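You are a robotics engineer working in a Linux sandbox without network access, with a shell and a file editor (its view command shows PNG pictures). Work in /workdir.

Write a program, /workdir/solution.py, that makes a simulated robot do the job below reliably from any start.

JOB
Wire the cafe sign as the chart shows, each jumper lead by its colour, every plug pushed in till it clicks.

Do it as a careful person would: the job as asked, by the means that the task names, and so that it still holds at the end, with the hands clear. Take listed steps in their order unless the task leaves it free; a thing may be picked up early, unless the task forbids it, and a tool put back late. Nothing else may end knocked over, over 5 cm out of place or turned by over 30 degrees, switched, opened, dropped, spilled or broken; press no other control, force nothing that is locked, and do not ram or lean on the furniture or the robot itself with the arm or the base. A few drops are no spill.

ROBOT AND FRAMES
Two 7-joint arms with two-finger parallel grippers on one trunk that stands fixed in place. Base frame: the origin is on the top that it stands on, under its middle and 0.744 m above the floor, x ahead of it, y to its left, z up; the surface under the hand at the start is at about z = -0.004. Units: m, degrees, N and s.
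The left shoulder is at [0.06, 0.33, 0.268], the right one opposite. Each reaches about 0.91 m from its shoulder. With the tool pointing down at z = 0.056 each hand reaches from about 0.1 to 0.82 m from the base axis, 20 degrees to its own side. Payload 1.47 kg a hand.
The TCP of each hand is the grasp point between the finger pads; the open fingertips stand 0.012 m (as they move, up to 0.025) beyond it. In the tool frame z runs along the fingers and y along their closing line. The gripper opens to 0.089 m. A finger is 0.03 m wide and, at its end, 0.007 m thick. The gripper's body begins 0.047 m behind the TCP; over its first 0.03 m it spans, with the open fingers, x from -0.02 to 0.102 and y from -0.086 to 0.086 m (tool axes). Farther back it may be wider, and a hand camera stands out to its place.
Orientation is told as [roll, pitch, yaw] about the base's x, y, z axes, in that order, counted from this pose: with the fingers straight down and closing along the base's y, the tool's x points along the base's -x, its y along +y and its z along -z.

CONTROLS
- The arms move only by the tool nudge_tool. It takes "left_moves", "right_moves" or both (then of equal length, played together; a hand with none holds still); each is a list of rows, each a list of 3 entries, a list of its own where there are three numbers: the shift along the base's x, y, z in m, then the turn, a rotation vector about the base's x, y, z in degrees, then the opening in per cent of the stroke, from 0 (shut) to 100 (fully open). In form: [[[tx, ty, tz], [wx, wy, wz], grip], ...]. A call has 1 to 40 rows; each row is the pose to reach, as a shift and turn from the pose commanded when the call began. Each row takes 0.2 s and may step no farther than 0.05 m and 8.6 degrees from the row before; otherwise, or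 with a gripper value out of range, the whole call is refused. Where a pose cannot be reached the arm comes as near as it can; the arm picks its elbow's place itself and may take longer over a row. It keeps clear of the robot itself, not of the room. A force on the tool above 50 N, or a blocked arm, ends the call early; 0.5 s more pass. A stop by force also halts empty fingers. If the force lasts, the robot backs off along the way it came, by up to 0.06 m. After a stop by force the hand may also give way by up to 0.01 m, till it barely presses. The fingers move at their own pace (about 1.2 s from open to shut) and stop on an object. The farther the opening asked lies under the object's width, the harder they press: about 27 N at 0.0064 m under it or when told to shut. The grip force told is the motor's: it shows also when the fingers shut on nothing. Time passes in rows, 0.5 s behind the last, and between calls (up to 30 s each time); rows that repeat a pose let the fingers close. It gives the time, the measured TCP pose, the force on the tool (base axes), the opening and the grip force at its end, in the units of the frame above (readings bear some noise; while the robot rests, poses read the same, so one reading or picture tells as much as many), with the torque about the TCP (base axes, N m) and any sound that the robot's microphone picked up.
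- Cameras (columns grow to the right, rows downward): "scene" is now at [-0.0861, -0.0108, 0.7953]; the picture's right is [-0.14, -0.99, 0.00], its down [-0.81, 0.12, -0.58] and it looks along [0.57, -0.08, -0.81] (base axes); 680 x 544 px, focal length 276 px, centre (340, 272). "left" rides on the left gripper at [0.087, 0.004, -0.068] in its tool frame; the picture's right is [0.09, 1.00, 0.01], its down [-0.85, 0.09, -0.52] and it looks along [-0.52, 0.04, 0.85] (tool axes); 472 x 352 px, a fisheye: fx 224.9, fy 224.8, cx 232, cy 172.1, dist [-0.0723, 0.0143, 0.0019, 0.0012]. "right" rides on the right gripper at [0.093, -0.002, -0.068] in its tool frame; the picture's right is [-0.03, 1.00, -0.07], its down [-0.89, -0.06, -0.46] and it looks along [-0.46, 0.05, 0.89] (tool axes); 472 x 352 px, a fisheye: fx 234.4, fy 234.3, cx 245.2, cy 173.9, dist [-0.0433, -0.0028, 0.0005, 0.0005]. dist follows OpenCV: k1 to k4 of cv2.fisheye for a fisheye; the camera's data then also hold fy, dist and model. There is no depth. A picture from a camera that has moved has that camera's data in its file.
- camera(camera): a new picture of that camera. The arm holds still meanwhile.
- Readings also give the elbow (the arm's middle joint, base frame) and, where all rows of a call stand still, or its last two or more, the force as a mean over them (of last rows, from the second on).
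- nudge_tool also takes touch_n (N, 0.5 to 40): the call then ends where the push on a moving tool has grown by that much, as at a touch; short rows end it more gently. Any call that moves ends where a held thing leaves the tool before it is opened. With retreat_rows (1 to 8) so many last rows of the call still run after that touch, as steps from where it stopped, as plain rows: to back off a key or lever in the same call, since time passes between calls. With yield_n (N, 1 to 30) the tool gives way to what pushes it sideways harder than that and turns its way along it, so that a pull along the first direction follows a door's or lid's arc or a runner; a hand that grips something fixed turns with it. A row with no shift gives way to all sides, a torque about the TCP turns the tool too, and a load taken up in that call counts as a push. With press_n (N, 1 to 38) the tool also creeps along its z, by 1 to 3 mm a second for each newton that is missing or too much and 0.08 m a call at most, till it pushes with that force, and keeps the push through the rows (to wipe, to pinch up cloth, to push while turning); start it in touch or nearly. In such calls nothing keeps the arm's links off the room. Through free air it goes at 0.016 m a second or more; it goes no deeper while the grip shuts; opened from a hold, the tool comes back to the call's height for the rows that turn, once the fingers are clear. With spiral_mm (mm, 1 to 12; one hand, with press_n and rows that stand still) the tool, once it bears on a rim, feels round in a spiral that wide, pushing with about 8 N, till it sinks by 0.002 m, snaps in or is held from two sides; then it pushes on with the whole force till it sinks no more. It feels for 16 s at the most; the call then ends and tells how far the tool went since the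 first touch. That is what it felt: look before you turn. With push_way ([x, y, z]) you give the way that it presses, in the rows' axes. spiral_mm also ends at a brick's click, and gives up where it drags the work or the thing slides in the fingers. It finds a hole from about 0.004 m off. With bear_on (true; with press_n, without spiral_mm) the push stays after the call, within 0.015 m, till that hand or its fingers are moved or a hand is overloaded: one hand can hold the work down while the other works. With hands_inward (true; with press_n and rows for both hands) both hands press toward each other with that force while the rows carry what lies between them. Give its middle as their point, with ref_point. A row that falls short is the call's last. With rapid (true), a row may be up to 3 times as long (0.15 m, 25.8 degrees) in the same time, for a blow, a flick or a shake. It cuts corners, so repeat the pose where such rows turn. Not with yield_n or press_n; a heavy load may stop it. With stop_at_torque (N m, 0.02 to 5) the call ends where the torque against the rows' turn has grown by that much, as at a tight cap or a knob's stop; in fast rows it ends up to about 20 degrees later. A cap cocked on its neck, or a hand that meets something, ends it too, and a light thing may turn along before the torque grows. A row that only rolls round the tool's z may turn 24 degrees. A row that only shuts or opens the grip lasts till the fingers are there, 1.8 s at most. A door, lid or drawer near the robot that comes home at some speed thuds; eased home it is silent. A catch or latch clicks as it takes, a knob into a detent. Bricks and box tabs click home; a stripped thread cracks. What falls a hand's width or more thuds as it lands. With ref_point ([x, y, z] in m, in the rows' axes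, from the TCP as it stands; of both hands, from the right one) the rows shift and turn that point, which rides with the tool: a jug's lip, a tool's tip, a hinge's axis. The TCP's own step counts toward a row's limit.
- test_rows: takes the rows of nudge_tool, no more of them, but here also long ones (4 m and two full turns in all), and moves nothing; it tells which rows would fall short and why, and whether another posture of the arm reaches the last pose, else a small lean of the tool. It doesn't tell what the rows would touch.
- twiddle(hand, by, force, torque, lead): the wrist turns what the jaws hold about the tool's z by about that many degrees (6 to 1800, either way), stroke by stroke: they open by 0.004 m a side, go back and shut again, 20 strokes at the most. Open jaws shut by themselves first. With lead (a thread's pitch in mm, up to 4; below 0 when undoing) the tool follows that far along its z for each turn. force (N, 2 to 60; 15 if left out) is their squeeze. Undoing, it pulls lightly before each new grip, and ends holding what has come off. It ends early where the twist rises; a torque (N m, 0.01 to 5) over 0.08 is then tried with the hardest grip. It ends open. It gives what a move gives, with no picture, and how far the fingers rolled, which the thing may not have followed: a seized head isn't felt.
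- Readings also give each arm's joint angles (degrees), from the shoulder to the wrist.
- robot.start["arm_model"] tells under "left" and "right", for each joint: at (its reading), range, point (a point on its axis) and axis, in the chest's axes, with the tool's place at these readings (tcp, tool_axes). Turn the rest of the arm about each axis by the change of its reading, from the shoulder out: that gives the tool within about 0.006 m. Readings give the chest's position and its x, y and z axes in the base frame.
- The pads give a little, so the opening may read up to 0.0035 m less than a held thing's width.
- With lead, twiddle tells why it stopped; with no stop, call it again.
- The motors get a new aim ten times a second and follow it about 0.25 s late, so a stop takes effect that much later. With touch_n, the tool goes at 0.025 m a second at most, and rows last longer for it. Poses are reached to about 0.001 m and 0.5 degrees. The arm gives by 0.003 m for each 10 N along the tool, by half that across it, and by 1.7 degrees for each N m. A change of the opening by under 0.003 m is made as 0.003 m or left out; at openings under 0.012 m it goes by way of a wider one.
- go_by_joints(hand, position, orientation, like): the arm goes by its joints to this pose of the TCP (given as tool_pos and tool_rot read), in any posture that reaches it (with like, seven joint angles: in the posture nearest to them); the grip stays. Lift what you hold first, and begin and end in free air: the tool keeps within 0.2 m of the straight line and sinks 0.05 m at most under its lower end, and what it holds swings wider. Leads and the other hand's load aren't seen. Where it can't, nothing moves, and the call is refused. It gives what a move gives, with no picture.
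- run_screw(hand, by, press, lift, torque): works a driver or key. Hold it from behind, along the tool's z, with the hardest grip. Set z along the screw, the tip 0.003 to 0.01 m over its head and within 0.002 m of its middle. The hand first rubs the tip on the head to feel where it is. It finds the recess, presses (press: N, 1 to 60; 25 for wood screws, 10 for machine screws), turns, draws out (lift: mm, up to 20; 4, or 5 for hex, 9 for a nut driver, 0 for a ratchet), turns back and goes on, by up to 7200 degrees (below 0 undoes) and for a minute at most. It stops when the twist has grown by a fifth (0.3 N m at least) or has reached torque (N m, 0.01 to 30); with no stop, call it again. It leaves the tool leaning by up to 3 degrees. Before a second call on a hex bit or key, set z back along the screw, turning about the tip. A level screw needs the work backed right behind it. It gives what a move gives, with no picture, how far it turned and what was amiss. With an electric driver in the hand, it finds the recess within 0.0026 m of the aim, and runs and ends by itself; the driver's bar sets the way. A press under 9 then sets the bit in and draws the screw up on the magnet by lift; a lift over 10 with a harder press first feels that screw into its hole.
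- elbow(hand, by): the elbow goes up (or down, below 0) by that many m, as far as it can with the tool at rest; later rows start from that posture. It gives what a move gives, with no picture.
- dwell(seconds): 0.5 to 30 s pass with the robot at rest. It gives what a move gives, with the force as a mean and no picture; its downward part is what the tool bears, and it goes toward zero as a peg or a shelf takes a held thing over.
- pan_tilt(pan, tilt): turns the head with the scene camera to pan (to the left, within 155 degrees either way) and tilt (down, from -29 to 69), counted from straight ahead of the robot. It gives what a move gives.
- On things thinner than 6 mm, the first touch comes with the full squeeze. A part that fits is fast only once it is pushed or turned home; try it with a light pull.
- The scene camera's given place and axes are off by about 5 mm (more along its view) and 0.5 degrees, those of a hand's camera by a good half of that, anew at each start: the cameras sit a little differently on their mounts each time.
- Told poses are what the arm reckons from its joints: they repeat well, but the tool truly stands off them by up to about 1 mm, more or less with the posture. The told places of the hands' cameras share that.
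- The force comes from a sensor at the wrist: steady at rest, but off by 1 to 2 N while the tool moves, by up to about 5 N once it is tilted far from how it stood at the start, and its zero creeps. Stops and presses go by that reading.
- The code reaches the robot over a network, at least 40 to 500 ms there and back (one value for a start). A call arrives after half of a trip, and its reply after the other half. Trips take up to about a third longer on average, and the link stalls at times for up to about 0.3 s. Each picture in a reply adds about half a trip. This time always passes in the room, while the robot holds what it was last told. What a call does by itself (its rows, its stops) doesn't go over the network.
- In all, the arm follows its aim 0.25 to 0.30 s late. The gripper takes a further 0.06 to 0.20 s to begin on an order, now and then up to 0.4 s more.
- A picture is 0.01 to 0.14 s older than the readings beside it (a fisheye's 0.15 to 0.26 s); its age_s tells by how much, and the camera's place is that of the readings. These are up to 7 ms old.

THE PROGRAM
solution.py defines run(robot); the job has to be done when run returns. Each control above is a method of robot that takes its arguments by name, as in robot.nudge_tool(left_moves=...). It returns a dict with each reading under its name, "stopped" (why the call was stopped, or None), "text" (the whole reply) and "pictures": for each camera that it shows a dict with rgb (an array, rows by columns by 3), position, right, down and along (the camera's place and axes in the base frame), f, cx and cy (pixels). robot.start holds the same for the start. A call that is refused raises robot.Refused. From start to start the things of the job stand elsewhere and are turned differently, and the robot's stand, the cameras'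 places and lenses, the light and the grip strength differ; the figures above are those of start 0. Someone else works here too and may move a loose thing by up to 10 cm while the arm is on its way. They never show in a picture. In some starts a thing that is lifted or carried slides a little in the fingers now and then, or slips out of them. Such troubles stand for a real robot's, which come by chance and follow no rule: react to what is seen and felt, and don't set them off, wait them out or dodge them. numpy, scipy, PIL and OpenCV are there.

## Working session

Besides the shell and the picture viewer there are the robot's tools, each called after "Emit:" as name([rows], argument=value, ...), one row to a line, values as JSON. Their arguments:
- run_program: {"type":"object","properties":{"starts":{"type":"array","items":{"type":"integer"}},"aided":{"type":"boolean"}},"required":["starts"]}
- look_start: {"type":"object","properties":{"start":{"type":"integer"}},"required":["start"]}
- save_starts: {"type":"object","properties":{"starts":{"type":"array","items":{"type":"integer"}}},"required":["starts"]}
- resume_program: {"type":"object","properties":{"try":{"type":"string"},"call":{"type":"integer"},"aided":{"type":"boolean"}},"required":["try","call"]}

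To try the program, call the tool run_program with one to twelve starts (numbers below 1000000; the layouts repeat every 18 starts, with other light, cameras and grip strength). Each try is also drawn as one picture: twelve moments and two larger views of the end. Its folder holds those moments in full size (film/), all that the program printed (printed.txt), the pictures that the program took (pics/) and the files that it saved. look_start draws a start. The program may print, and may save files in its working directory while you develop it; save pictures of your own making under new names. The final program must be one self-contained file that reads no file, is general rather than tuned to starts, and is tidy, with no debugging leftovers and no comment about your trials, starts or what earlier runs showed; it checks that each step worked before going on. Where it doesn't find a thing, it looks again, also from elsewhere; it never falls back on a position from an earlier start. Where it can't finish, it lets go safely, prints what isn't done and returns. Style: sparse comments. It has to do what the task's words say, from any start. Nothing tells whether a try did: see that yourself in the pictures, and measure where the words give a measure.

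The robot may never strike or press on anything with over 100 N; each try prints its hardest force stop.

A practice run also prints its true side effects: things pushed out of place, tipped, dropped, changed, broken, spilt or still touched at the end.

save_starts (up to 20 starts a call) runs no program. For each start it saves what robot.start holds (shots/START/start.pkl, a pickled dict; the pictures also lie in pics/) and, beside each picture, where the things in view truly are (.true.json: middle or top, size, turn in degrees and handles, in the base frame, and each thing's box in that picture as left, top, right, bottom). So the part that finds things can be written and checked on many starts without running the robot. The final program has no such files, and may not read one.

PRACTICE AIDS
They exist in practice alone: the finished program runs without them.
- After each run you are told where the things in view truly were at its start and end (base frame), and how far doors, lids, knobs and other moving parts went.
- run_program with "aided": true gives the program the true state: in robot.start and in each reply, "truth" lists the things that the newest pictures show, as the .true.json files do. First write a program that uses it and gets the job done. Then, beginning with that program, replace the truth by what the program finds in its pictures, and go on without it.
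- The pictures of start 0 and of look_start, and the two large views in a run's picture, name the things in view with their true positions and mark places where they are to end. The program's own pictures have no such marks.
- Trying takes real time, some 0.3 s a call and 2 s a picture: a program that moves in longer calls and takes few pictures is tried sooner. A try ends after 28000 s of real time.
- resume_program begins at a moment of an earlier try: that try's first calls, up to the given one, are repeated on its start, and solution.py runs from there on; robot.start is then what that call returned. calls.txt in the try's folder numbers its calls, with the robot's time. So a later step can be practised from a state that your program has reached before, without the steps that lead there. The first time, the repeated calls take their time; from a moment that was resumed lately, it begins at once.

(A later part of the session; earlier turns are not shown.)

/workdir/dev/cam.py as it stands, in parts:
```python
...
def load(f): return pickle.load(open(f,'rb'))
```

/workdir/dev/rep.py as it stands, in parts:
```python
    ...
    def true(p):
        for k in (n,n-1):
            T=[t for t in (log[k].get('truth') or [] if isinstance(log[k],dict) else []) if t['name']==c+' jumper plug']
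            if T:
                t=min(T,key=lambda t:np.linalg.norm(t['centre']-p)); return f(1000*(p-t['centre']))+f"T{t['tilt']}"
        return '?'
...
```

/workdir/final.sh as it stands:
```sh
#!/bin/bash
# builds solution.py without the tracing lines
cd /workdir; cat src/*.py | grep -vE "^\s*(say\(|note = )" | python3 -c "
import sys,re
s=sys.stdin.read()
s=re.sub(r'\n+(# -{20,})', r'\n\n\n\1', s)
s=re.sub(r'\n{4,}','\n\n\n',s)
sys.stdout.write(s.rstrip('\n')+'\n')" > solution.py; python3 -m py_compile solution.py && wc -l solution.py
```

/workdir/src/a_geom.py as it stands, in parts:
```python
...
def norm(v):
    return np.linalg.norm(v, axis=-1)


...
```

```bash
cd /workdir && grep -nE "^# (follow|sign|colour|peck)" runs/037_start54015/trace.txt | cut -c1-130 | head -30; python3 - <<'EOF'
import pickle,glob,re,numpy as np
np.set_printoptions(precision=1,suppress=True)
rows=[]
for d in sorted(glob.glob('runs/03[0-7]_*')):
    try: L={n:(kw,r) for n,name,kw,r in pickle.load(open(d+'/log.pkl','rb'))}
    except Exception: continue
    T=open(d+'/trace.txt').read().split('\n')
    for i,l in enumerate(T):
        if l.startswith('# push '):
            n=int(T[i+1].split()[0]); kw,r=L[n]; h='left' if 'left_moves' in kw else 'right'
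            b=L[n-1][1]
            rows.append((d[5:],n,l.split()[2],1000*np.array(kw[h+'_moves'][-1][0]),1000*(np.array(r[h+'_tool_pos'])-b[h+'_tool_pos']),np.array(b[h+'_contact_force']),np.array(r[h+'_contact_force'])))
print(len(rows),'unloading moves')
side=np.array([np.hypot(*r[4][:2]) for r in rows]); F=np.array([np.linalg.norm(r[6]) for r in rows])
print('sideways travel mm pct',np.percentile(side,[50,90,99,100]),'force after',np.percentile(F,[50,90,99,100]))
for k in np.argsort(-side)[:5]: print(*rows[k])
print()
for k in np.argsort(-F)[:4]: print(*rows[k])
print()
for k in np.argsort([-np.linalg.norm(r[3]) for r in rows])[:5]: print(*rows[k])
EOF
```

```text
37:# sign left [0.5037, -0.0311, 0.0362] -0.0691 0.9726 [0.0005, 0.0012, 0.0004, -0.0004, -0.0002, 0.004] 0.0003 [10, 10, 10, 10, 
70:# sign right [0.5036, -0.0307, 0.0368] -0.0685 0.9729 [-0.0, 0.0021, -0.0023, 0.0022, -0.0009, -0.0014] 0.0003 [10, 10, 10, 10,
83:# colour red
153:# follow 0.8109999895095825 0.0002
160:# follow 0.7106000185012817 0.0005
180:# peck SUPPLY True [0.0, 0.0, -0.6] [-0.6, 0.1, 1.0] [-0.3, -0.2, -8.2]
186:# follow 0.8158000111579895 0.0003
204:# peck FLASHER IN True [0.0, 0.0, -0.6] [0.2, -0.3, 2.4] [0.1, -0.0, -8.3]
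207:# colour yellow
285:# follow 0.7940999865531921 0.018
291:# follow 0.7936999797821045 0.0004
298:# follow 0.8015000224113464 0.0005
317:# peck LETTER C True [0.0, 0.0, -0.6] [0.1, -0.2, 2.5] [0.5, 0.4, -8.6]
323:# follow 0.8251000046730042 0.0004
338:# peck FLASHER 1 True [0.0, 0.0, -0.6] [0.1, -0.3, 2.3] [0.6, 0.3, -8.3]
341:# colour green
417:# follow 0.7397000193595886 0.0006
424:# follow 0.7615000009536743 0.0002
439:# peck LETTER A True [0.0, 0.0, -0.6] [0.3, 0.4, 2.3] [0.4, 0.5, -7.4]
445:# follow 0.7421000003814697 0.0007
458:# peck FLASHER 2 True [0.0, 0.0, -0.6] [-0.5, 0.0, 1.9] [0.6, 0.5, -7.8]
461:# colour blue
553:# follow 0.691100001335144 0.0005
560:# follow 0.741599977016449 0.0003
579:# peck LETTER F True [0.0, 0.0, -0.6] [-0.2, -0.1, 2.1] [0.4, 0.5, -7.6]
585:# follow 0.6991999745368958 0.0004
596:# peck FLASHER 3 False [0.0, 0.0, -0.6] [0.2, -0.1, 2.0] [0.3, 0.3, -0.9]
606:# peck FLASHER 3 False [-0.9, -1.6, -0.9] [-1.1, -1.8, 1.9] [-0.1, -2.1, 0.7]
622:# peck FLASHER 3 True [0.8, 1.3, 0.6] [0.0, 1.2, 3.6] [0.1, 1.1, -7.8]
625:# colour white
146 unloading moves
sideways travel mm pct [0.4 0.7 1.1 7.9] force after [ 1.6  3.8  9.6 11.1]
037_start54015 172 s [ 5.6 -1.8 11.4] [ 2.8  7.4 -1.1] [ 2.  -0.8 14.1] [-2.6  8.3  3.3]
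034_start36022 618 s [ 8.6 -3.7 19.2] [ 0.8 -0.9  0.2] [ 4.8 -3.1 25.8] [ 1.1 -0.3  0.1]
037_start54015 623 s [ 3.  -2.1 11.5] [ 0.3 -1.   0.1] [ 0.4 -2.6 16.9] [-0.1 -3.   1.2]
034_start36022 532 N [ 2.4 -0.5  9.4] [-0.1  1.   0.2] [-2.3  1.8 14.6] [ 0.6 -0.1  0.5]
034_start36032 383 s [2.2 4.4 8.6] [0.7 0.7 0. ] [ 1.1  3.3 14.1] [ 0.6  1.7 -0.1]

034_start36022 406 N [ 2.2 -2.3  9.3] [-0.1  0.2  0.6] [ 5.7  7.5 17. ] [7.  7.3 4.6]
034_start36022 416 N [ 3.4 -1.3 10.2] [-0.2  0.3  0.5] [ 2.6  4.6 21.6] [2.9 5.  8. ]
037_start54015 172 s [ 5.6 -1.8 11.4] [ 2.8  7.4 -1.1] [ 2.  -0.8 14.1] [-2.6  8.3  3.3]
034_start36032 273 N [ 1.5 -1.4  8.9] [-0.2  0.6 -1.7] [-1.2  1.  14.6] [ 2.2  1.3 -5.4]

034_start36022 296 s [ 4.4 -4.2 21.4] [ 0.4 -0.8  0.3] [ 0.1 -0.2 28.3] [ 3.2 -3.5 -0.7]
034_start36022 618 s [ 8.6 -3.7 19.2] [ 0.8 -0.9  0.2] [ 4.8 -3.1 25.8] [ 1.1 -0.3  0.1]
034_start36022 434 N [ 4.9 -2.1 15.6] [ 0.5 -0.5  0.1] [-2.5  2.  25.1] [-0.1  0.   2.3]
034_start36006 576 s [ 2.1  4.7 13.2] [0.4 0.5 0. ] [ 0.9 -0.7 15. ] [1.7 0.5 0.6]
034_start18010 168 s [ 4.3 -2.9 12.9] [ 0.6 -0.6  0.1] [ 2.6 -1.9 16.5] [ 1.1 -0.2  0.8]
```

```bash
cd /workdir && ./final.sh && cmp solution.py runs/036_start54017/solution.py && echo identical
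```

```text
1768 solution.py
identical
```

Emit:
run_program(starts=[72001,72021,72040,72060,72079,72100,72120,72140,72159,72179])

```text
start 72001: the program ran to its end; ended at 1102 s after 611 calls; force stops 0; side effects: none; picture: runs/038_start72001/film.png
truly, at the start (base frame, m): red jumper lead middle [0.465, -0.393, -0.001]; red jumper plug middle [0.588, -0.348, 0.003], turned 124.0 degrees; red jumper plug middle [0.341, -0.408, 0.003], turned 112.0 degrees; yellow jumper lead middle [0.422, 0.359, -0.001]; yellow jumper plug middle [0.546, 0.371, 0.003], turned 85.0 degrees; yellow jumper plug middle [0.305, 0.38, 0.003], turned 71.0 degrees; green jumper lead middle [0.5, -0.428, -0.001]; green jumper plug middle [0.613, -0.413, 0.003], turned 91.0 degrees; green jumper plug middle [0.39, -0.46, 0.003], turned 106.0 degrees; blue jumper lead middle [0.404, 0.274, -0.001]; blue jumper plug middle [0.531, 0.29, 0.003], turned 111.0 degrees; blue jumper plug middle [0.29, 0.276, 0.003], turned 123.0 degrees; white jumper lead middle [0.462, -0.312, -0.001]; white jumper plug middle [0.583, -0.296, 0.003], turned 72.0 degrees; white jumper plug middle [0.341, -0.342, 0.003], turned 98.0 degrees; black parts tray middle [0.464, -0.385, -0.001], turned 100.0 degrees
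truly, at the end (base frame, m): red jumper lead middle [0.547, -0.128, 0.108]; red jumper plug middle [0.548, -0.17, 0.052], turned -60.0 degrees; red jumper plug middle [0.564, -0.086, 0.052], turned -1.0 degrees; yellow jumper lead middle [0.518, -0.108, 0.108]; yellow jumper plug middle [0.559, -0.041, 0.052], turned 75.0 degrees; yellow jumper plug middle [0.47, -0.168, 0.052], turned 165.0 degrees; green jumper lead middle [0.506, -0.025, 0.108]; green jumper plug middle [0.555, -0.001, 0.052], turned 74.0 degrees; green jumper plug middle [0.46, -0.081, 0.053], turned 164.0 degrees; blue jumper lead middle [0.499, 0.01, 0.11]; blue jumper plug middle [0.551, 0.037, 0.052], turned 75.0 degrees; blue jumper plug middle [0.45, 0.007, 0.053], turned 117.0 degrees; white jumper lead middle [0.5, 0.091, 0.122]; white jumper plug middle [0.441, 0.094, 0.052], turned -30.0 degrees; white jumper plug middle [0.546, 0.075, 0.052], turned -121.0 degrees; black parts tray middle [0.464, -0.385, -0.001], turned 100.0 degrees

start 72021: the program ran to its end; ended at 1026 s after 621 calls; force stops 0; side effects: none; picture: runs/038_start72021/film.png
truly, at the start (base frame, m): red jumper lead middle [0.461, -0.445, 0.003]; red jumper plug middle [0.588, -0.454, 0.007], turned 101.0 degrees; red jumper plug middle [0.362, -0.378, 0.007], turned 40.0 degrees; yellow jumper lead middle [0.471, 0.395, 0.003]; yellow jumper plug middle [0.576, 0.399, 0.007], turned 49.0 degrees; yellow jumper plug middle [0.374, 0.316, 0.007], turned 131.0 degrees; green jumper lead middle [0.467, -0.47, 0.003]; green jumper plug middle [0.594, -0.493, 0.007], turned 81.0 degrees; green jumper plug middle [0.342, -0.468, 0.007], turned 115.0 degrees; blue jumper lead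 middle [0.464, 0.282, 0.003]; blue jumper plug middle [0.587, 0.329, 0.007], turned 126.0 degrees; blue jumper plug middle [0.337, 0.282, 0.007], turned 87.0 degrees; white jumper lead middle [0.463, -0.352, 0.003]; white jumper plug middle [0.581, -0.387, 0.007], turned 70.0 degrees; white jumper plug middle [0.335, -0.353, 0.007], turned 100.0 degrees; wiring chart middle [0.202, -0.033, 0.129], turned 94.0 degrees
truly, at the end (base frame, m): red jumper lead middle [0.548, -0.115, 0.12]; red jumper plug middle [0.54, -0.16, 0.057], turned -7.0 degrees; red jumper plug middle [0.566, -0.078, 0.056], turned -1.0 degrees; yellow jumper lead middle [0.516, -0.089, 0.116]; yellow jumper plug middle [0.567, -0.032, 0.056], turned 75.0 degrees; yellow jumper plug middle [0.462, -0.147, 0.056], turned -150.0 degrees; green jumper lead middle [0.513, -0.046, 0.111]; green jumper plug middle [0.464, -0.059, 0.057], turned -106.0 degrees; green jumper plug middle [0.569, 0.007, 0.056], turned -15.0 degrees; blue jumper lead middle [0.519, 0.028, 0.117]; blue jumper plug middle [0.57, 0.046, 0.056], turned 116.0 degrees; blue jumper plug middle [0.466, 0.028, 0.057], turned 150.0 degrees; white jumper lead middle [0.53, 0.099, 0.123]; white jumper plug middle [0.468, 0.117, 0.057], turned -30.0 degrees; white jumper plug middle [0.571, 0.086, 0.057], turned -120.0 degrees; black parts tray middle [0.473, -0.408, 0.004], turned 83.0 degrees

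start 72040: the program ran to its end; ended at 1190 s after 623 calls; force stops 0; side effects: none; picture: runs/038_start72040/film.png
truly, at the start (base frame, m): red jumper lead middle [0.385, -0.349, 0.001]; red jumper plug middle [0.5, -0.381, 0.004], turned 62.0 degrees; red jumper plug middle [0.258, -0.374, 0.004], turned 116.0 degrees; yellow jumper lead middle [0.467, 0.395, 0.001]; yellow jumper plug middle [0.586, 0.368, 0.004], turned 89.0 degrees; yellow jumper plug middle [0.347, 0.43, 0.004], turned 76.0 degrees; green jumper lead middle [0.38, -0.403, 0.001]; green jumper plug middle [0.499, -0.426, 0.004], turned 67.0 degrees; green jumper plug middle [0.254, -0.403, 0.004], turned 88.0 degrees; blue jumper lead middle [0.457, 0.272, 0.001]; blue jumper plug middle [0.575, 0.232, 0.004], turned 71.0 degrees; blue jumper plug middle [0.359, 0.336, 0.004], turned 42.0 degrees; white jumper lead middle [0.402, -0.297, 0.001]; white jumper plug middle [0.496, -0.356, 0.004], turned 39.0 degrees; white jumper plug middle [0.279, -0.32, 0.004], turned 115.0 degrees; cafe sign board middle [0.472, -0.018, 0.018], turned 80.0 degrees
truly, at the end (base frame, m): red jumper lead middle [0.512, -0.127, 0.123]; red jumper plug middle [0.497, -0.167, 0.055], turned 13.0 degrees; red jumper plug middle [0.534, -0.09, 0.055], turned 13.0 degrees; yellow jumper lead middle [0.486, -0.11, 0.105]; yellow jumper plug middle [0.542, -0.045, 0.055], turned 132.0 degrees; yellow jumper plug middle [0.421, -0.143, 0.054], turned 117.0 degrees; green jumper lead middle [0.497, -0.023, 0.12]; green jumper plug middle [0.436, -0.056, 0.055], turned -31.0 degrees; green jumper plug middle [0.549, -0.006, 0.054], turned -121.0 degrees; blue jumper lead middle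 [0.502, 0.022, 0.113]; blue jumper plug middle [0.451, 0.031, 0.055], turned -45.0 degrees; blue jumper plug middle [0.556, 0.033, 0.054], turned -77.0 degrees; white jumper lead middle [0.517, 0.087, 0.12]; white jumper plug middle [0.465, 0.118, 0.054], turned -30.0 degrees; white jumper plug middle [0.563, 0.072, 0.054], turned -120.0 degrees; black parts tray middle [0.392, -0.35, 0.001], turned 83.0 degrees

start 72060: the program ran to its end; ended at 1012 s after 617 calls; force stops 0; side effects: none; picture: runs/038_start72060/film.png
truly, at the start (base frame, m): red jumper lead middle [0.471, -0.278, 0.003]; red jumper plug middle [0.589, -0.236, 0.007], turned 111.0 degrees; red jumper plug middle [0.359, -0.269, 0.007], turned 57.0 degrees; yellow jumper lead middle [0.432, 0.533, 0.003]; yellow jumper plug middle [0.523, 0.484, 0.007], turned 22.0 degrees; yellow jumper plug middle [0.308, 0.526, 0.007], turned 95.0 degrees; green jumper lead middle [0.515, -0.298, 0.003]; green jumper plug middle [0.632, -0.297, 0.007], turned 75.0 degrees; green jumper plug middle [0.413, -0.365, 0.007], turned 151.0 degrees; blue jumper lead middle [0.385, 0.431, 0.004]; blue jumper plug middle [0.508, 0.431, 0.007], turned 115.0 degrees; blue jumper plug middle [0.296, 0.504, 0.007], turned 58.0 degrees; white jumper lead middle [0.516, -0.216, 0.003]; white jumper plug middle [0.636, -0.169, 0.007], turned 127.0 degrees; white jumper plug middle [0.392, -0.237, 0.007], turned 75.0 degrees; black parts tray middle [0.502, -0.272, 0.004], turned 96.0 degrees
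truly, at the end (base frame, m): red jumper lead middle [0.508, 0.004, 0.121]; red jumper plug middle [0.492, -0.024, 0.057], turned -63.0 degrees; red jumper plug middle [0.514, 0.059, 0.057], turned 61.0 degrees; yellow jumper lead middle [0.469, 0.032, 0.112]; yellow jumper plug middle [0.513, 0.105, 0.057], turned 164.0 degrees; yellow jumper plug middle [0.413, -0.016, 0.057], turned 134.0 degrees; green jumper lead middle [0.47, 0.116, 0.121]; green jumper plug middle [0.512, 0.145, 0.058], turned 28.0 degrees; green jumper plug middle [0.41, 0.073, 0.057], turned 150.0 degrees; blue jumper lead middle [0.465, 0.166, 0.108]; blue jumper plug middle [0.511, 0.184, 0.057], turned 60.0 degrees; blue jumper plug middle [0.408, 0.162, 0.057], turned 150.0 degrees; white jumper lead middle [0.457, 0.249, 0.116]; white jumper plug middle [0.51, 0.224, 0.057], turned 135.0 degrees; white jumper plug middle [0.406, 0.25, 0.058], turned 75.0 degrees; beige parts tray middle [0.405, 0.481, 0.004], turned 81.0 degrees

start 72079: the program ran to its end; ended at 1146 s after 664 calls; force stops 0; side effects: none; picture: runs/038_start72079/film.png
truly, at the start (base frame, m): red jumper lead middle [0.434, -0.425, 0.003]; red jumper plug middle [0.558, -0.433, 0.006], turned 83.0 degrees; red jumper plug middle [0.316, -0.4, 0.006], turned 68.0 degrees; yellow jumper lead middle [0.457, 0.382, 0.003]; yellow jumper plug middle [0.533, 0.349, 0.006], turned 28.0 degrees; yellow jumper plug middle [0.351, 0.327, 0.006], turned 126.0 degrees; green jumper lead middle [0.409, -0.476, 0.003]; green jumper plug middle [0.531, -0.487, 0.006], turned 76.0 degrees; green jumper plug middle [0.29, -0.459, 0.006], turned 58.0 degrees; blue jumper lead middle [0.419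, 0.257, 0.003]; blue jumper plug middle [0.531, 0.314, 0.006], turned 137.0 degrees; blue jumper plug middle [0.316, 0.282, 0.006], turned 31.0 degrees; white jumper lead middle [0.414, -0.36, 0.003]; white jumper plug middle [0.534, -0.318, 0.006], turned 126.0 degrees; white jumper plug middle [0.295, -0.349, 0.006], turned 86.0 degrees; black parts tray middle [0.432, -0.415, 0.003], turned 95.0 degrees
truly, at the end (base frame, m): red jumper lead middle [0.488, -0.125, 0.12]; red jumper plug middle [0.477, -0.16, 0.053], turned 13.0 degrees; red jumper plug middle [0.51, -0.085, 0.052], turned 13.0 degrees; yellow jumper lead middle [0.463, -0.096, 0.1]; yellow jumper plug middle [0.516, -0.043, 0.053], turned 108.0 degrees; yellow jumper plug middle [0.405, -0.14, 0.052], turned 152.0 degrees; green jumper lead middle [0.474, -0.026, 0.119]; green jumper plug middle [0.416, -0.058, 0.054], turned -31.0 degrees; green jumper plug middle [0.521, -0.005, 0.054], turned -120.0 degrees; blue jumper lead middle [0.466, 0.009, 0.112]; blue jumper plug middle [0.526, 0.031, 0.053], turned 150.0 degrees; blue jumper plug middle [0.426, 0.025, 0.053], turned 78.0 degrees; white jumper lead middle [0.461, 0.077, 0.107]; white jumper plug middle [0.437, 0.108, 0.053], turned -121.0 degrees; white jumper plug middle [0.53, 0.068, 0.053], turned -45.0 degrees; black parts tray middle [0.432, -0.415, 0.003], turned 95.0 degrees
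blue: the plug sits badly in the fingers

start 72100: the program ran to its end; ended at 1339 s after 701 calls; force stops 0; side effects: none; picture: runs/038_start72100/film.png
truly, at the start (base frame, m): red jumper lead middle [0.447, -0.387, -0.002]; red jumper plug middle [0.568, -0.371, 0.002], turned 93.0 degrees; red jumper plug middle [0.354, -0.358, 0.002], turned 27.0 degrees; yellow jumper lead middle [0.451, 0.363, -0.002]; yellow jumper plug middle [0.562, 0.425, 0.002], turned 123.0 degrees; yellow jumper plug middle [0.341, 0.318, 0.002], turned 122.0 degrees; green jumper lead middle [0.431, -0.443, -0.002]; green jumper plug middle [0.554, -0.417, 0.002], turned 123.0 degrees; green jumper plug middle [0.32, -0.408, 0.002], turned 72.0 degrees; blue jumper lead middle [0.453, 0.274, -0.002]; blue jumper plug middle [0.563, 0.336, 0.002], turned 140.0 degrees; blue jumper plug middle [0.332, 0.275, 0.002], turned 81.0 degrees; white jumper lead middle [0.425, -0.3, -0.002]; white jumper plug middle [0.55, -0.293, 0.002], turned 98.0 degrees; white jumper plug middle [0.309, -0.277, 0.002], turned 87.0 degrees; black parts tray middle [0.436, -0.364, -0.002], turned 89.0 degrees
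truly, at the end (base frame, m): red jumper lead middle [0.566, -0.13, 0.114]; red jumper plug middle [0.539, -0.171, 0.052], turned 28.0 degrees; red jumper plug middle [0.565, -0.09, 0.051], turned 14.0 degrees; yellow jumper lead middle [0.517, -0.113, 0.099]; yellow jumper plug middle [0.46, -0.159, 0.052], turned -64.0 degrees; yellow jumper plug middle [0.566, -0.044, 0.051], turned 0.0 degrees; green jumper lead middle [0.513, -0.055, 0.107]; green jumper plug middle [0.462, -0.071, 0.051], turned -75.0 degrees; green jumper plug middle [0.567, -0.005, 0.051], turned -15.0 degrees; blue jumper lead middle [0.521, 0.031, 0.11]; blue jumper plug middle [0.464, 0.017, 0.052], turned -30.0 degrees; blue jumper plug middle [0.568, 0.035, 0.052], turned -81.0 degrees; white jumper lead middle [0.531, 0.098, 0.116]; white jumper plug middle [0.466, 0.105, 0.051], turned -30.0 degrees; white jumper plug middle [0.57, 0.073, 0.052], turned -120.0 degrees; black parts tray middle [0.436, -0.364, -0.002], turned 89.0 degrees
white: the plug sits badly in the fingers

start 72120: the program ran to its end; ended at 1052 s after 610 calls; force stops 0; side effects: none; picture: runs/038_start72120/film.png
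truly, at the start (base frame, m): red jumper lead middle [0.482, -0.393, 0.003]; red jumper plug middle [0.605, -0.411, 0.007], turned 70.0 degrees; red jumper plug middle [0.355, -0.392, 0.007], turned 89.0 degrees; yellow jumper lead middle [0.446, 0.348, 0.003]; yellow jumper plug middle [0.568, 0.378, 0.007], turned 104.0 degrees; yellow jumper plug middle [0.332, 0.364, 0.007], turned 64.0 degrees; green jumper lead middle [0.513, -0.455, 0.003]; green jumper plug middle [0.626, -0.435, 0.007], turned 75.0 degrees; green jumper plug middle [0.399, -0.498, 0.007], turned 101.0 degrees; blue jumper lead middle [0.442, 0.272, 0.003]; blue jumper plug middle [0.568, 0.286, 0.007], turned 95.0 degrees; blue jumper plug middle [0.324, 0.289, 0.007], turned 61.0 degrees; white jumper lead middle [0.476, -0.319, 0.003]; white jumper plug middle [0.601, -0.329, 0.007], turned 82.0 degrees; white jumper plug middle [0.366, -0.366, 0.007], turned 150.0 degrees; cafe sign board middle [0.458, -0.062, 0.019], turned 96.0 degrees
truly, at the end (base frame, m): red jumper lead middle [0.517, -0.152, 0.122]; red jumper plug middle [0.532, -0.112, 0.054], turned 112.0 degrees; red jumper plug middle [0.517, -0.191, 0.054], turned -149.0 degrees; yellow jumper lead middle [0.489, -0.136, 0.11]; yellow jumper plug middle [0.528, -0.069, 0.054], turned 111.0 degrees; yellow jumper plug middle [0.443, -0.189, 0.054], turned 154.0 degrees; green jumper lead middle [0.481, -0.057, 0.118]; green jumper plug middle [0.525, -0.032, 0.053], turned 74.0 degrees; green jumper plug middle [0.434, -0.106, 0.053], turned 165.0 degrees; blue jumper lead middle [0.476, -0.008, 0.114]; blue jumper plug middle [0.521, 0.005, 0.053], turned 104.0 degrees; blue jumper plug middle [0.426, -0.024,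 0.054], turned 150.0 degrees; white jumper lead middle [0.476, 0.04, 0.12]; white jumper plug middle [0.516, 0.041, 0.054], turned 46.0 degrees; white jumper plug middle [0.418, 0.059, 0.053], turned 150.0 degrees; black parts tray middle [0.478, -0.407, 0.004], turned 97.0 degrees

start 72140: the program ran to its end; ended at 1115 s after 633 calls; force stops 0; side effects: none; picture: runs/038_start72140/film.png
truly, at the start (base frame, m): red jumper lead middle [0.47, -0.418, 0.007]; red jumper plug middle [0.588, -0.374, 0.009], turned 138.0 degrees; red jumper plug middle [0.348, -0.4, 0.009], turned 71.0 degrees; yellow jumper lead middle [0.408, 0.327, 0.005]; yellow jumper plug middle [0.508, 0.403, 0.009], turned 131.0 degrees; yellow jumper plug middle [0.301, 0.316, 0.009], turned 67.0 degrees; green jumper lead middle [0.473, -0.425, 0.005]; green jumper plug middle [0.583, -0.441, 0.009], turned 65.0 degrees; green jumper plug middle [0.354, -0.437, 0.009], turned 92.0 degrees; blue jumper lead middle [0.407, 0.284, 0.005]; blue jumper plug middle [0.511, 0.264, 0.009], turned 33.0 degrees; blue jumper plug middle [0.286, 0.253, 0.009], turned 104.0 degrees; white jumper lead middle [0.461, -0.334, 0.005]; white jumper plug middle [0.585, -0.302, 0.009], turned 105.0 degrees; white jumper plug middle [0.341, -0.336, 0.009], turned 78.0 degrees; cafe sign board middle [0.476, 0.011, 0.022], turned 96.0 degrees
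truly, at the end (base frame, m): red jumper lead middle [0.544, -0.08, 0.122]; red jumper plug middle [0.541, -0.126, 0.059], turned -6.0 degrees; red jumper plug middle [0.556, -0.041, 0.059], turned -1.0 degrees; yellow jumper lead middle [0.509, -0.068, 0.111]; yellow jumper plug middle [0.551, 0.005, 0.059], turned 120.0 degrees; yellow jumper plug middle [0.461, -0.124, 0.059], turned 156.0 degrees; green jumper lead middle [0.5, 0.018, 0.123]; green jumper plug middle [0.547, 0.044, 0.06], turned 74.0 degrees; green jumper plug middle [0.451, -0.036, 0.059], turned 164.0 degrees; blue jumper lead middle [0.499, 0.065, 0.117]; blue jumper plug middle [0.542, 0.083, 0.059], turned 60.0 degrees; blue jumper plug middle [0.441, 0.052, 0.059], turned 150.0 degrees; white jumper lead middle [0.489, 0.132, 0.127]; white jumper plug middle [0.537, 0.122, 0.059], turned 59.0 degrees; white jumper plug middle [0.431, 0.14, 0.059], turned 116.0 degrees; black parts tray middle [0.479, -0.36, 0.006], turned 93.0 degrees

start 72159: the program ran to its end; ended at 1256 s after 637 calls; force stops 0; side effects: none; picture: runs/038_start72159/film.png
truly, at the start (base frame, m): red jumper lead middle [0.435, -0.444, -0.002]; red jumper plug middle [0.559, -0.456, 0.002], turned 90.0 degrees; red jumper plug middle [0.346, -0.38, 0.002], turned 28.0 degrees; yellow jumper lead middle [0.433, 0.357, -0.002]; yellow jumper plug middle [0.555, 0.336, 0.002], turned 71.0 degrees; yellow jumper plug middle [0.311, 0.324, 0.002], turned 126.0 degrees; green jumper lead middle [0.439, -0.482, -0.002]; green jumper plug middle [0.566, -0.496, 0.002], turned 86.0 degrees; green jumper plug middle [0.339, -0.429, 0.002], turned 28.0 degrees; blue jumper lead middle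 [0.47, 0.274, -0.002]; blue jumper plug middle [0.592, 0.261, 0.002], turned 65.0 degrees; blue jumper plug middle [0.343, 0.269, 0.002], turned 81.0 degrees; white jumper lead middle [0.46, -0.346, -0.002]; white jumper plug middle [0.58, -0.378, 0.002], turned 73.0 degrees; white jumper plug middle [0.354, -0.292, 0.002], turned 52.0 degrees; cafe sign board middle [0.502, -0.031, 0.014], turned 86.0 degrees
truly, at the end (base frame, m): red jumper lead middle [0.568, -0.154, 0.11]; red jumper plug middle [0.568, -0.094, 0.049], turned -167.0 degrees; red jumper plug middle [0.54, -0.171, 0.05], turned 166.0 degrees; yellow jumper lead middle [0.521, -0.103, 0.1]; yellow jumper plug middle [0.571, -0.05, 0.049], turned 90.0 degrees; yellow jumper plug middle [0.466, -0.156, 0.049], turned -180.0 degrees; green jumper lead middle [0.528, -0.04, 0.116]; green jumper plug middle [0.471, -0.072, 0.049], turned -17.0 degrees; green jumper plug middle [0.574, -0.013, 0.049], turned -106.0 degrees; blue jumper lead middle [0.537, 0.022, 0.108]; blue jumper plug middle [0.577, 0.024, 0.049], turned 60.0 degrees; blue jumper plug middle [0.477, 0.012, 0.048], turned 150.0 degrees; white jumper lead middle [0.541, 0.079, 0.117]; white jumper plug middle [0.483, 0.096, 0.05], turned -30.0 degrees; white jumper plug middle [0.58, 0.062, 0.048], turned -120.0 degrees; black parts tray middle [0.454, -0.404, -0.002], turned 80.0 degrees

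start 72179: the program ran to its end; ended at 1107 s after 655 calls; force stops 0; side effects: none; picture: runs/038_start72179/film.png
truly, at the start (base frame, m): red jumper lead middle [0.458, -0.404, 0.005]; red jumper plug middle [0.574, -0.368, 0.009], turned 111.0 degrees; red jumper plug middle [0.369, -0.38, 0.009], turned 30.0 degrees; yellow jumper lead middle [0.432, 0.37, 0.005]; yellow jumper plug middle [0.556, 0.383, 0.009], turned 106.0 degrees; yellow jumper plug middle [0.354, 0.439, 0.009], turned 23.0 degrees; green jumper lead middle [0.474, -0.39, 0.01]; green jumper plug middle [0.555, -0.433, 0.01], turned 24.0 degrees; green jumper plug middle [0.362, -0.435, 0.01], turned 130.0 degrees; blue jumper lead middle [0.439, 0.341, 0.005]; blue jumper plug middle [0.565, 0.338, 0.009], turned 75.0 degrees; blue jumper plug middle [0.317, 0.313, 0.009], turned 124.0 degrees; white jumper lead middle [0.443, -0.343, 0.005]; white jumper plug middle [0.564, -0.316, 0.009], turned 132.0 degrees; white jumper plug middle [0.327, -0.305, 0.009], turned 79.0 degrees; cafe sign board middle [0.487, -0.009, 0.022], turned 85.0 degrees
truly, at the end (base frame, m): red jumper lead middle [0.556, -0.121, 0.119]; red jumper plug middle [0.525, -0.157, 0.059], turned 9.0 degrees; red jumper plug middle [0.556, -0.077, 0.059], turned 0.0 degrees; yellow jumper lead middle [0.51, -0.095, 0.112]; yellow jumper plug middle [0.559, -0.031, 0.06], turned 74.0 degrees; yellow jumper plug middle [0.447, -0.141, 0.06], turned 146.0 degrees; green jumper lead middle [0.5, -0.016, 0.117]; green jumper plug middle [0.454, -0.053, 0.06], turned -16.0 degrees; green jumper plug middle [0.563, 0.009, 0.059], turned -55.0 degrees; blue jumper lead middle [0.511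, 0.038, 0.122]; blue jumper plug middle [0.566, 0.048, 0.059], turned 97.0 degrees; blue jumper plug middle [0.46, 0.036, 0.06], turned 150.0 degrees; white jumper lead middle [0.526, 0.104, 0.121]; white jumper plug middle [0.468, 0.125, 0.059], turned -63.0 degrees; white jumper plug middle [0.569, 0.087, 0.059], turned -120.0 degrees; black parts tray middle [0.462, -0.36, 0.006], turned 90.0 degrees
white: the plug sits badly in the fingers
```

```bash
cd /workdir && python3 - <<'EOF'
import glob,json,numpy as np
start={}
for f in glob.glob('shots/*/pics/*.true.json')+glob.glob('shots/*/*.true.json'):
    k=int(f.split('/')[1])%18
    d=json.load(open(f)); d=d if isinstance(d,list) else next(v for v in d.values() if isinstance(v,list))
    for x in d:
        if 'sign board' in x.get('name',''): start[k]=(np.array(x['centre'][:2]),np.radians(x['yaw']-90))
# yellow plug in FLASHER 1 at the end, from the replies
end={54000:(.578,-.06),54001:(.559,-.041),54002:(.533,.031),54003:(.567,-.032),54004:(.542,-.045),54005:(.533,-.075),54006:(.514,.106),54007:(.516,-.043),54008:(.521,.095),54009:(.517,.098),54010:(.566,-.044),54011:(.532,-.017),54012:(.528,-.069),54013:(.523,.009),54014:(.551,.005),54015:(.573,-.036),54016:(.52,-.154),54017:(.561,-.012),72001:(.559,-.041),72021:(.567,-.032),72040:(.542,-.045),72060:(.513,.105),72079:(.516,-.043),72100:(.566,-.044),72120:(.528,-.069),72140:(.551,.005),72159:(.571,-.05),72179:(.559,-.031)}
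for s,p in end.items():
    c,a=start[s%18]; due=c+np.array([[np.cos(a),-np.sin(a)],[np.sin(a),np.cos(a)]])@(0.0709,-0.0149)
    print(s,round(1000*np.linalg.norm(due-p)),end=' mm; ')
EOF
echo; grep -l "sits badly" runs/03[568]_*/printed.txt | wc -l; cat runs/03[568]_*/printed.txt | sort | uniq -c; cmp solution.py runs/038_start72179/solution.py && echo identical; grep -n "#" solution.py | grep -v -- "-----"
```

```text
9
      4 blue: the plug sits badly in the fingers
      2 green: the plug sits badly in the fingers
      4 white: the plug sits badly in the fingers
identical
147:# Lowest and highest corner in the sign's frame.
429:# Along the axis, half width, weight and whether it has the lead's colour: pin, sleeve and cable.
462:            # White takes on the shade and tinge of what is near it.
675:        self.low[[0, 5]] = 0  # beyond this the shoulder's housing swings in toward the chart, and the wrist flips
817:# The room left round tall things, and what a long way keeps beyond that: as a rule, and where that can't be had.
1085:# The tilts that a plug which sticks in its socket is rocked to, and how hard it is pushed at each.
1155:# Place along the sign, distance, azimuth and tilt of each line of sight.
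1473:            # A pin that points toward the hand brings the hand's back against the cable.Traceback (most recent call last):
  File "<stdin>", line 11, in <module>
KeyError: 0
```

View /workdir/runs/038_start72179/film.png

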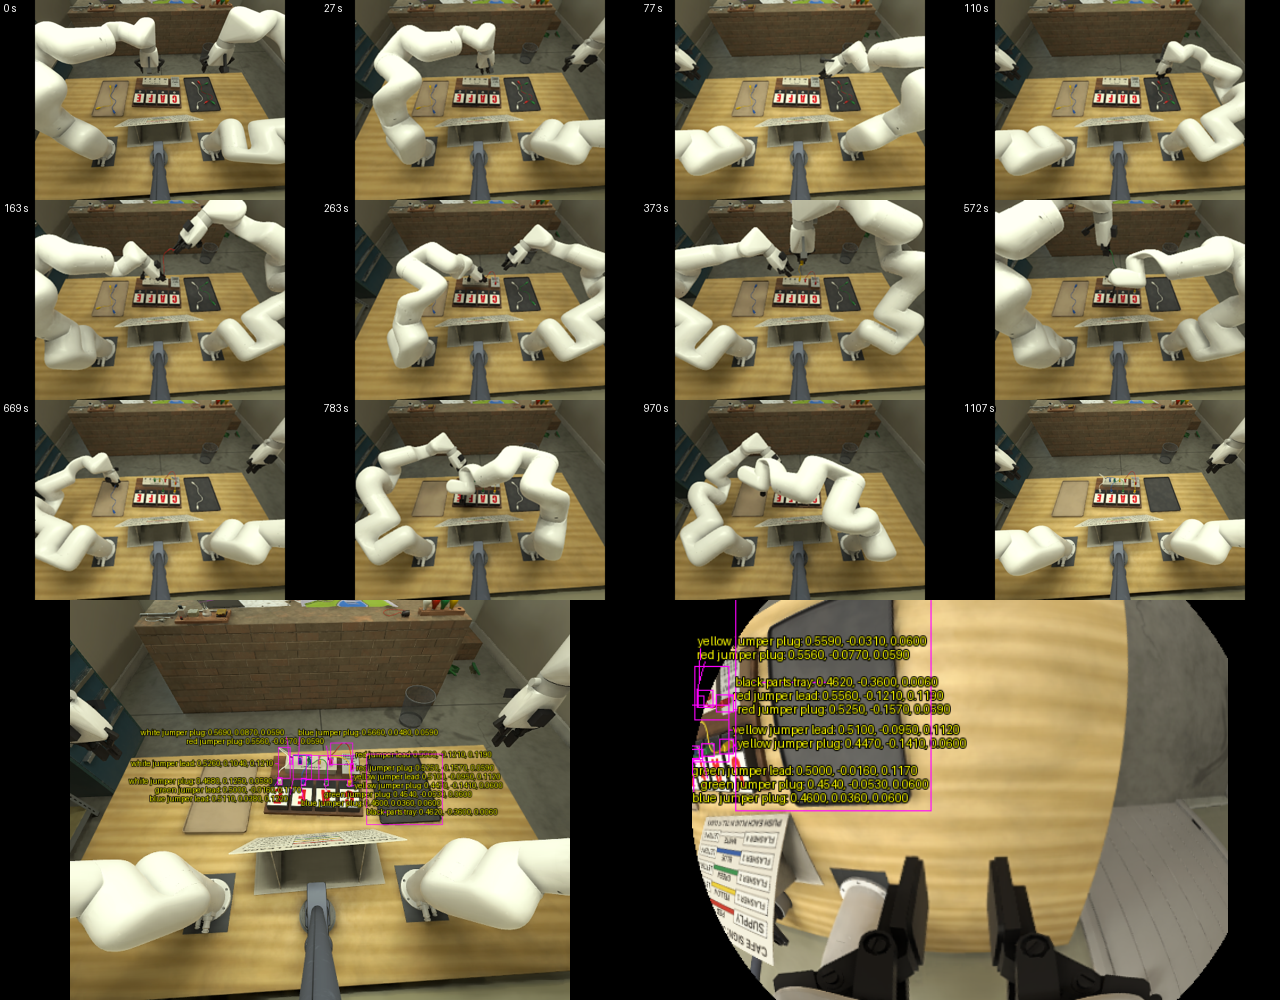

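```bash
cd /workdir && f=$(find shots -name "*.true.json" | head -1); echo $f; head -c 500 $f; echo; python3 - <<'EOF'
import glob,json,numpy as np
start={}
def walk(o):
    if isinstance(o,dict):
        if 'sign board' in str(o.get('name','')): yield o
        for v in o.values(): yield from walk(v)
    elif isinstance(o,list):
        for v in o: yield from walk(v)
for f in glob.glob('shots/**/*.true.json',recursive=True):
    for x in walk(json.load(open(f))): start[int(f.split('/')[1])%18]=(np.array(x['centre'][:2]),np.radians(x['yaw']-90))
print(sorted(start))
end={54000:(.578,-.06),54001:(.559,-.041),54002:(.533,.031),54003:(.567,-.032),54004:(.542,-.045),54005:(.533,-.075),54006:(.514,.106),54007:(.516,-.043),54008:(.521,.095),54009:(.517,.098),54010:(.566,-.044),54011:(.532,-.017),54012:(.528,-.069),54013:(.523,.009),54014:(.551,.005),54015:(.573,-.036),54016:(.52,-.154),54017:(.561,-.012),72001:(.559,-.041),72021:(.567,-.032),72040:(.542,-.045),72060:(.513,.105),72079:(.516,-.043),72100:(.566,-.044),72120:(.528,-.069),72140:(.551,.005),72159:(.571,-.05),72179:(.559,-.031)}
for s,p in end.items():
    if s%18 not in start: print(s,'?',end='; '); continue
    c,a=start[s%18]; due=c+np.array([[np.cos(a),-np.sin(a)],[np.sin(a),np.cos(a)]])@(0.0709,-0.0149)
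    print(s,round(1000*np.linalg.norm(due-p)),end=' mm; ')
EOF
```

```text
shots/3/pics/000_scene.true.json
{"time_s": 0.0, "things": [{"name": "red jumper lead", "centre": [0.461, -0.445, 0.003], "corners": [[0.569, -0.458, 0.007], [0.375, -0.394, 0.007], [0.375, -0.394, 0.007], [0.569, -0.458, 0.007]], "top_z": 0.007, "box": [468, 236, 487, 290]}, {"name": "red jumper plug", "centre": [0.588, -0.454, 0.007], "size": [0.013, 0.013, 0.044], "yaw": 101.0, "tilt": 90, "foot_top_z": [0.001, 0.013], "box": [464, 226, 471, 236]}, {"name": "red jumper plug", "centre": [0.362, -0.378, 0.007], "size": [0.013,
[1, 2, 3, 4, 5, 6, 7, 8, 9, 10, 11, 13, 14, 15, 16, 17]
54000 ?; 54001 3 mm; 54002 2 mm; 54003 2 mm; 54004 3 mm; 54005 4 mm; 54006 4 mm; 54007 2 mm; 54008 2 mm; 54009 2 mm; 54010 2 mm; 54011 3 mm; 54012 ?; 54013 2 mm; 54014 3 mm; 54015 15 mm; 54016 1 mm; 54017 19 mm; 72001 3 mm; 72021 2 mm; 72040 3 mm; 72060 3 mm; 72079 2 mm; 72100 2 mm; 72120 ?; 72140 3 mm; 72159 1 mm; 72179 3 mm; 
```

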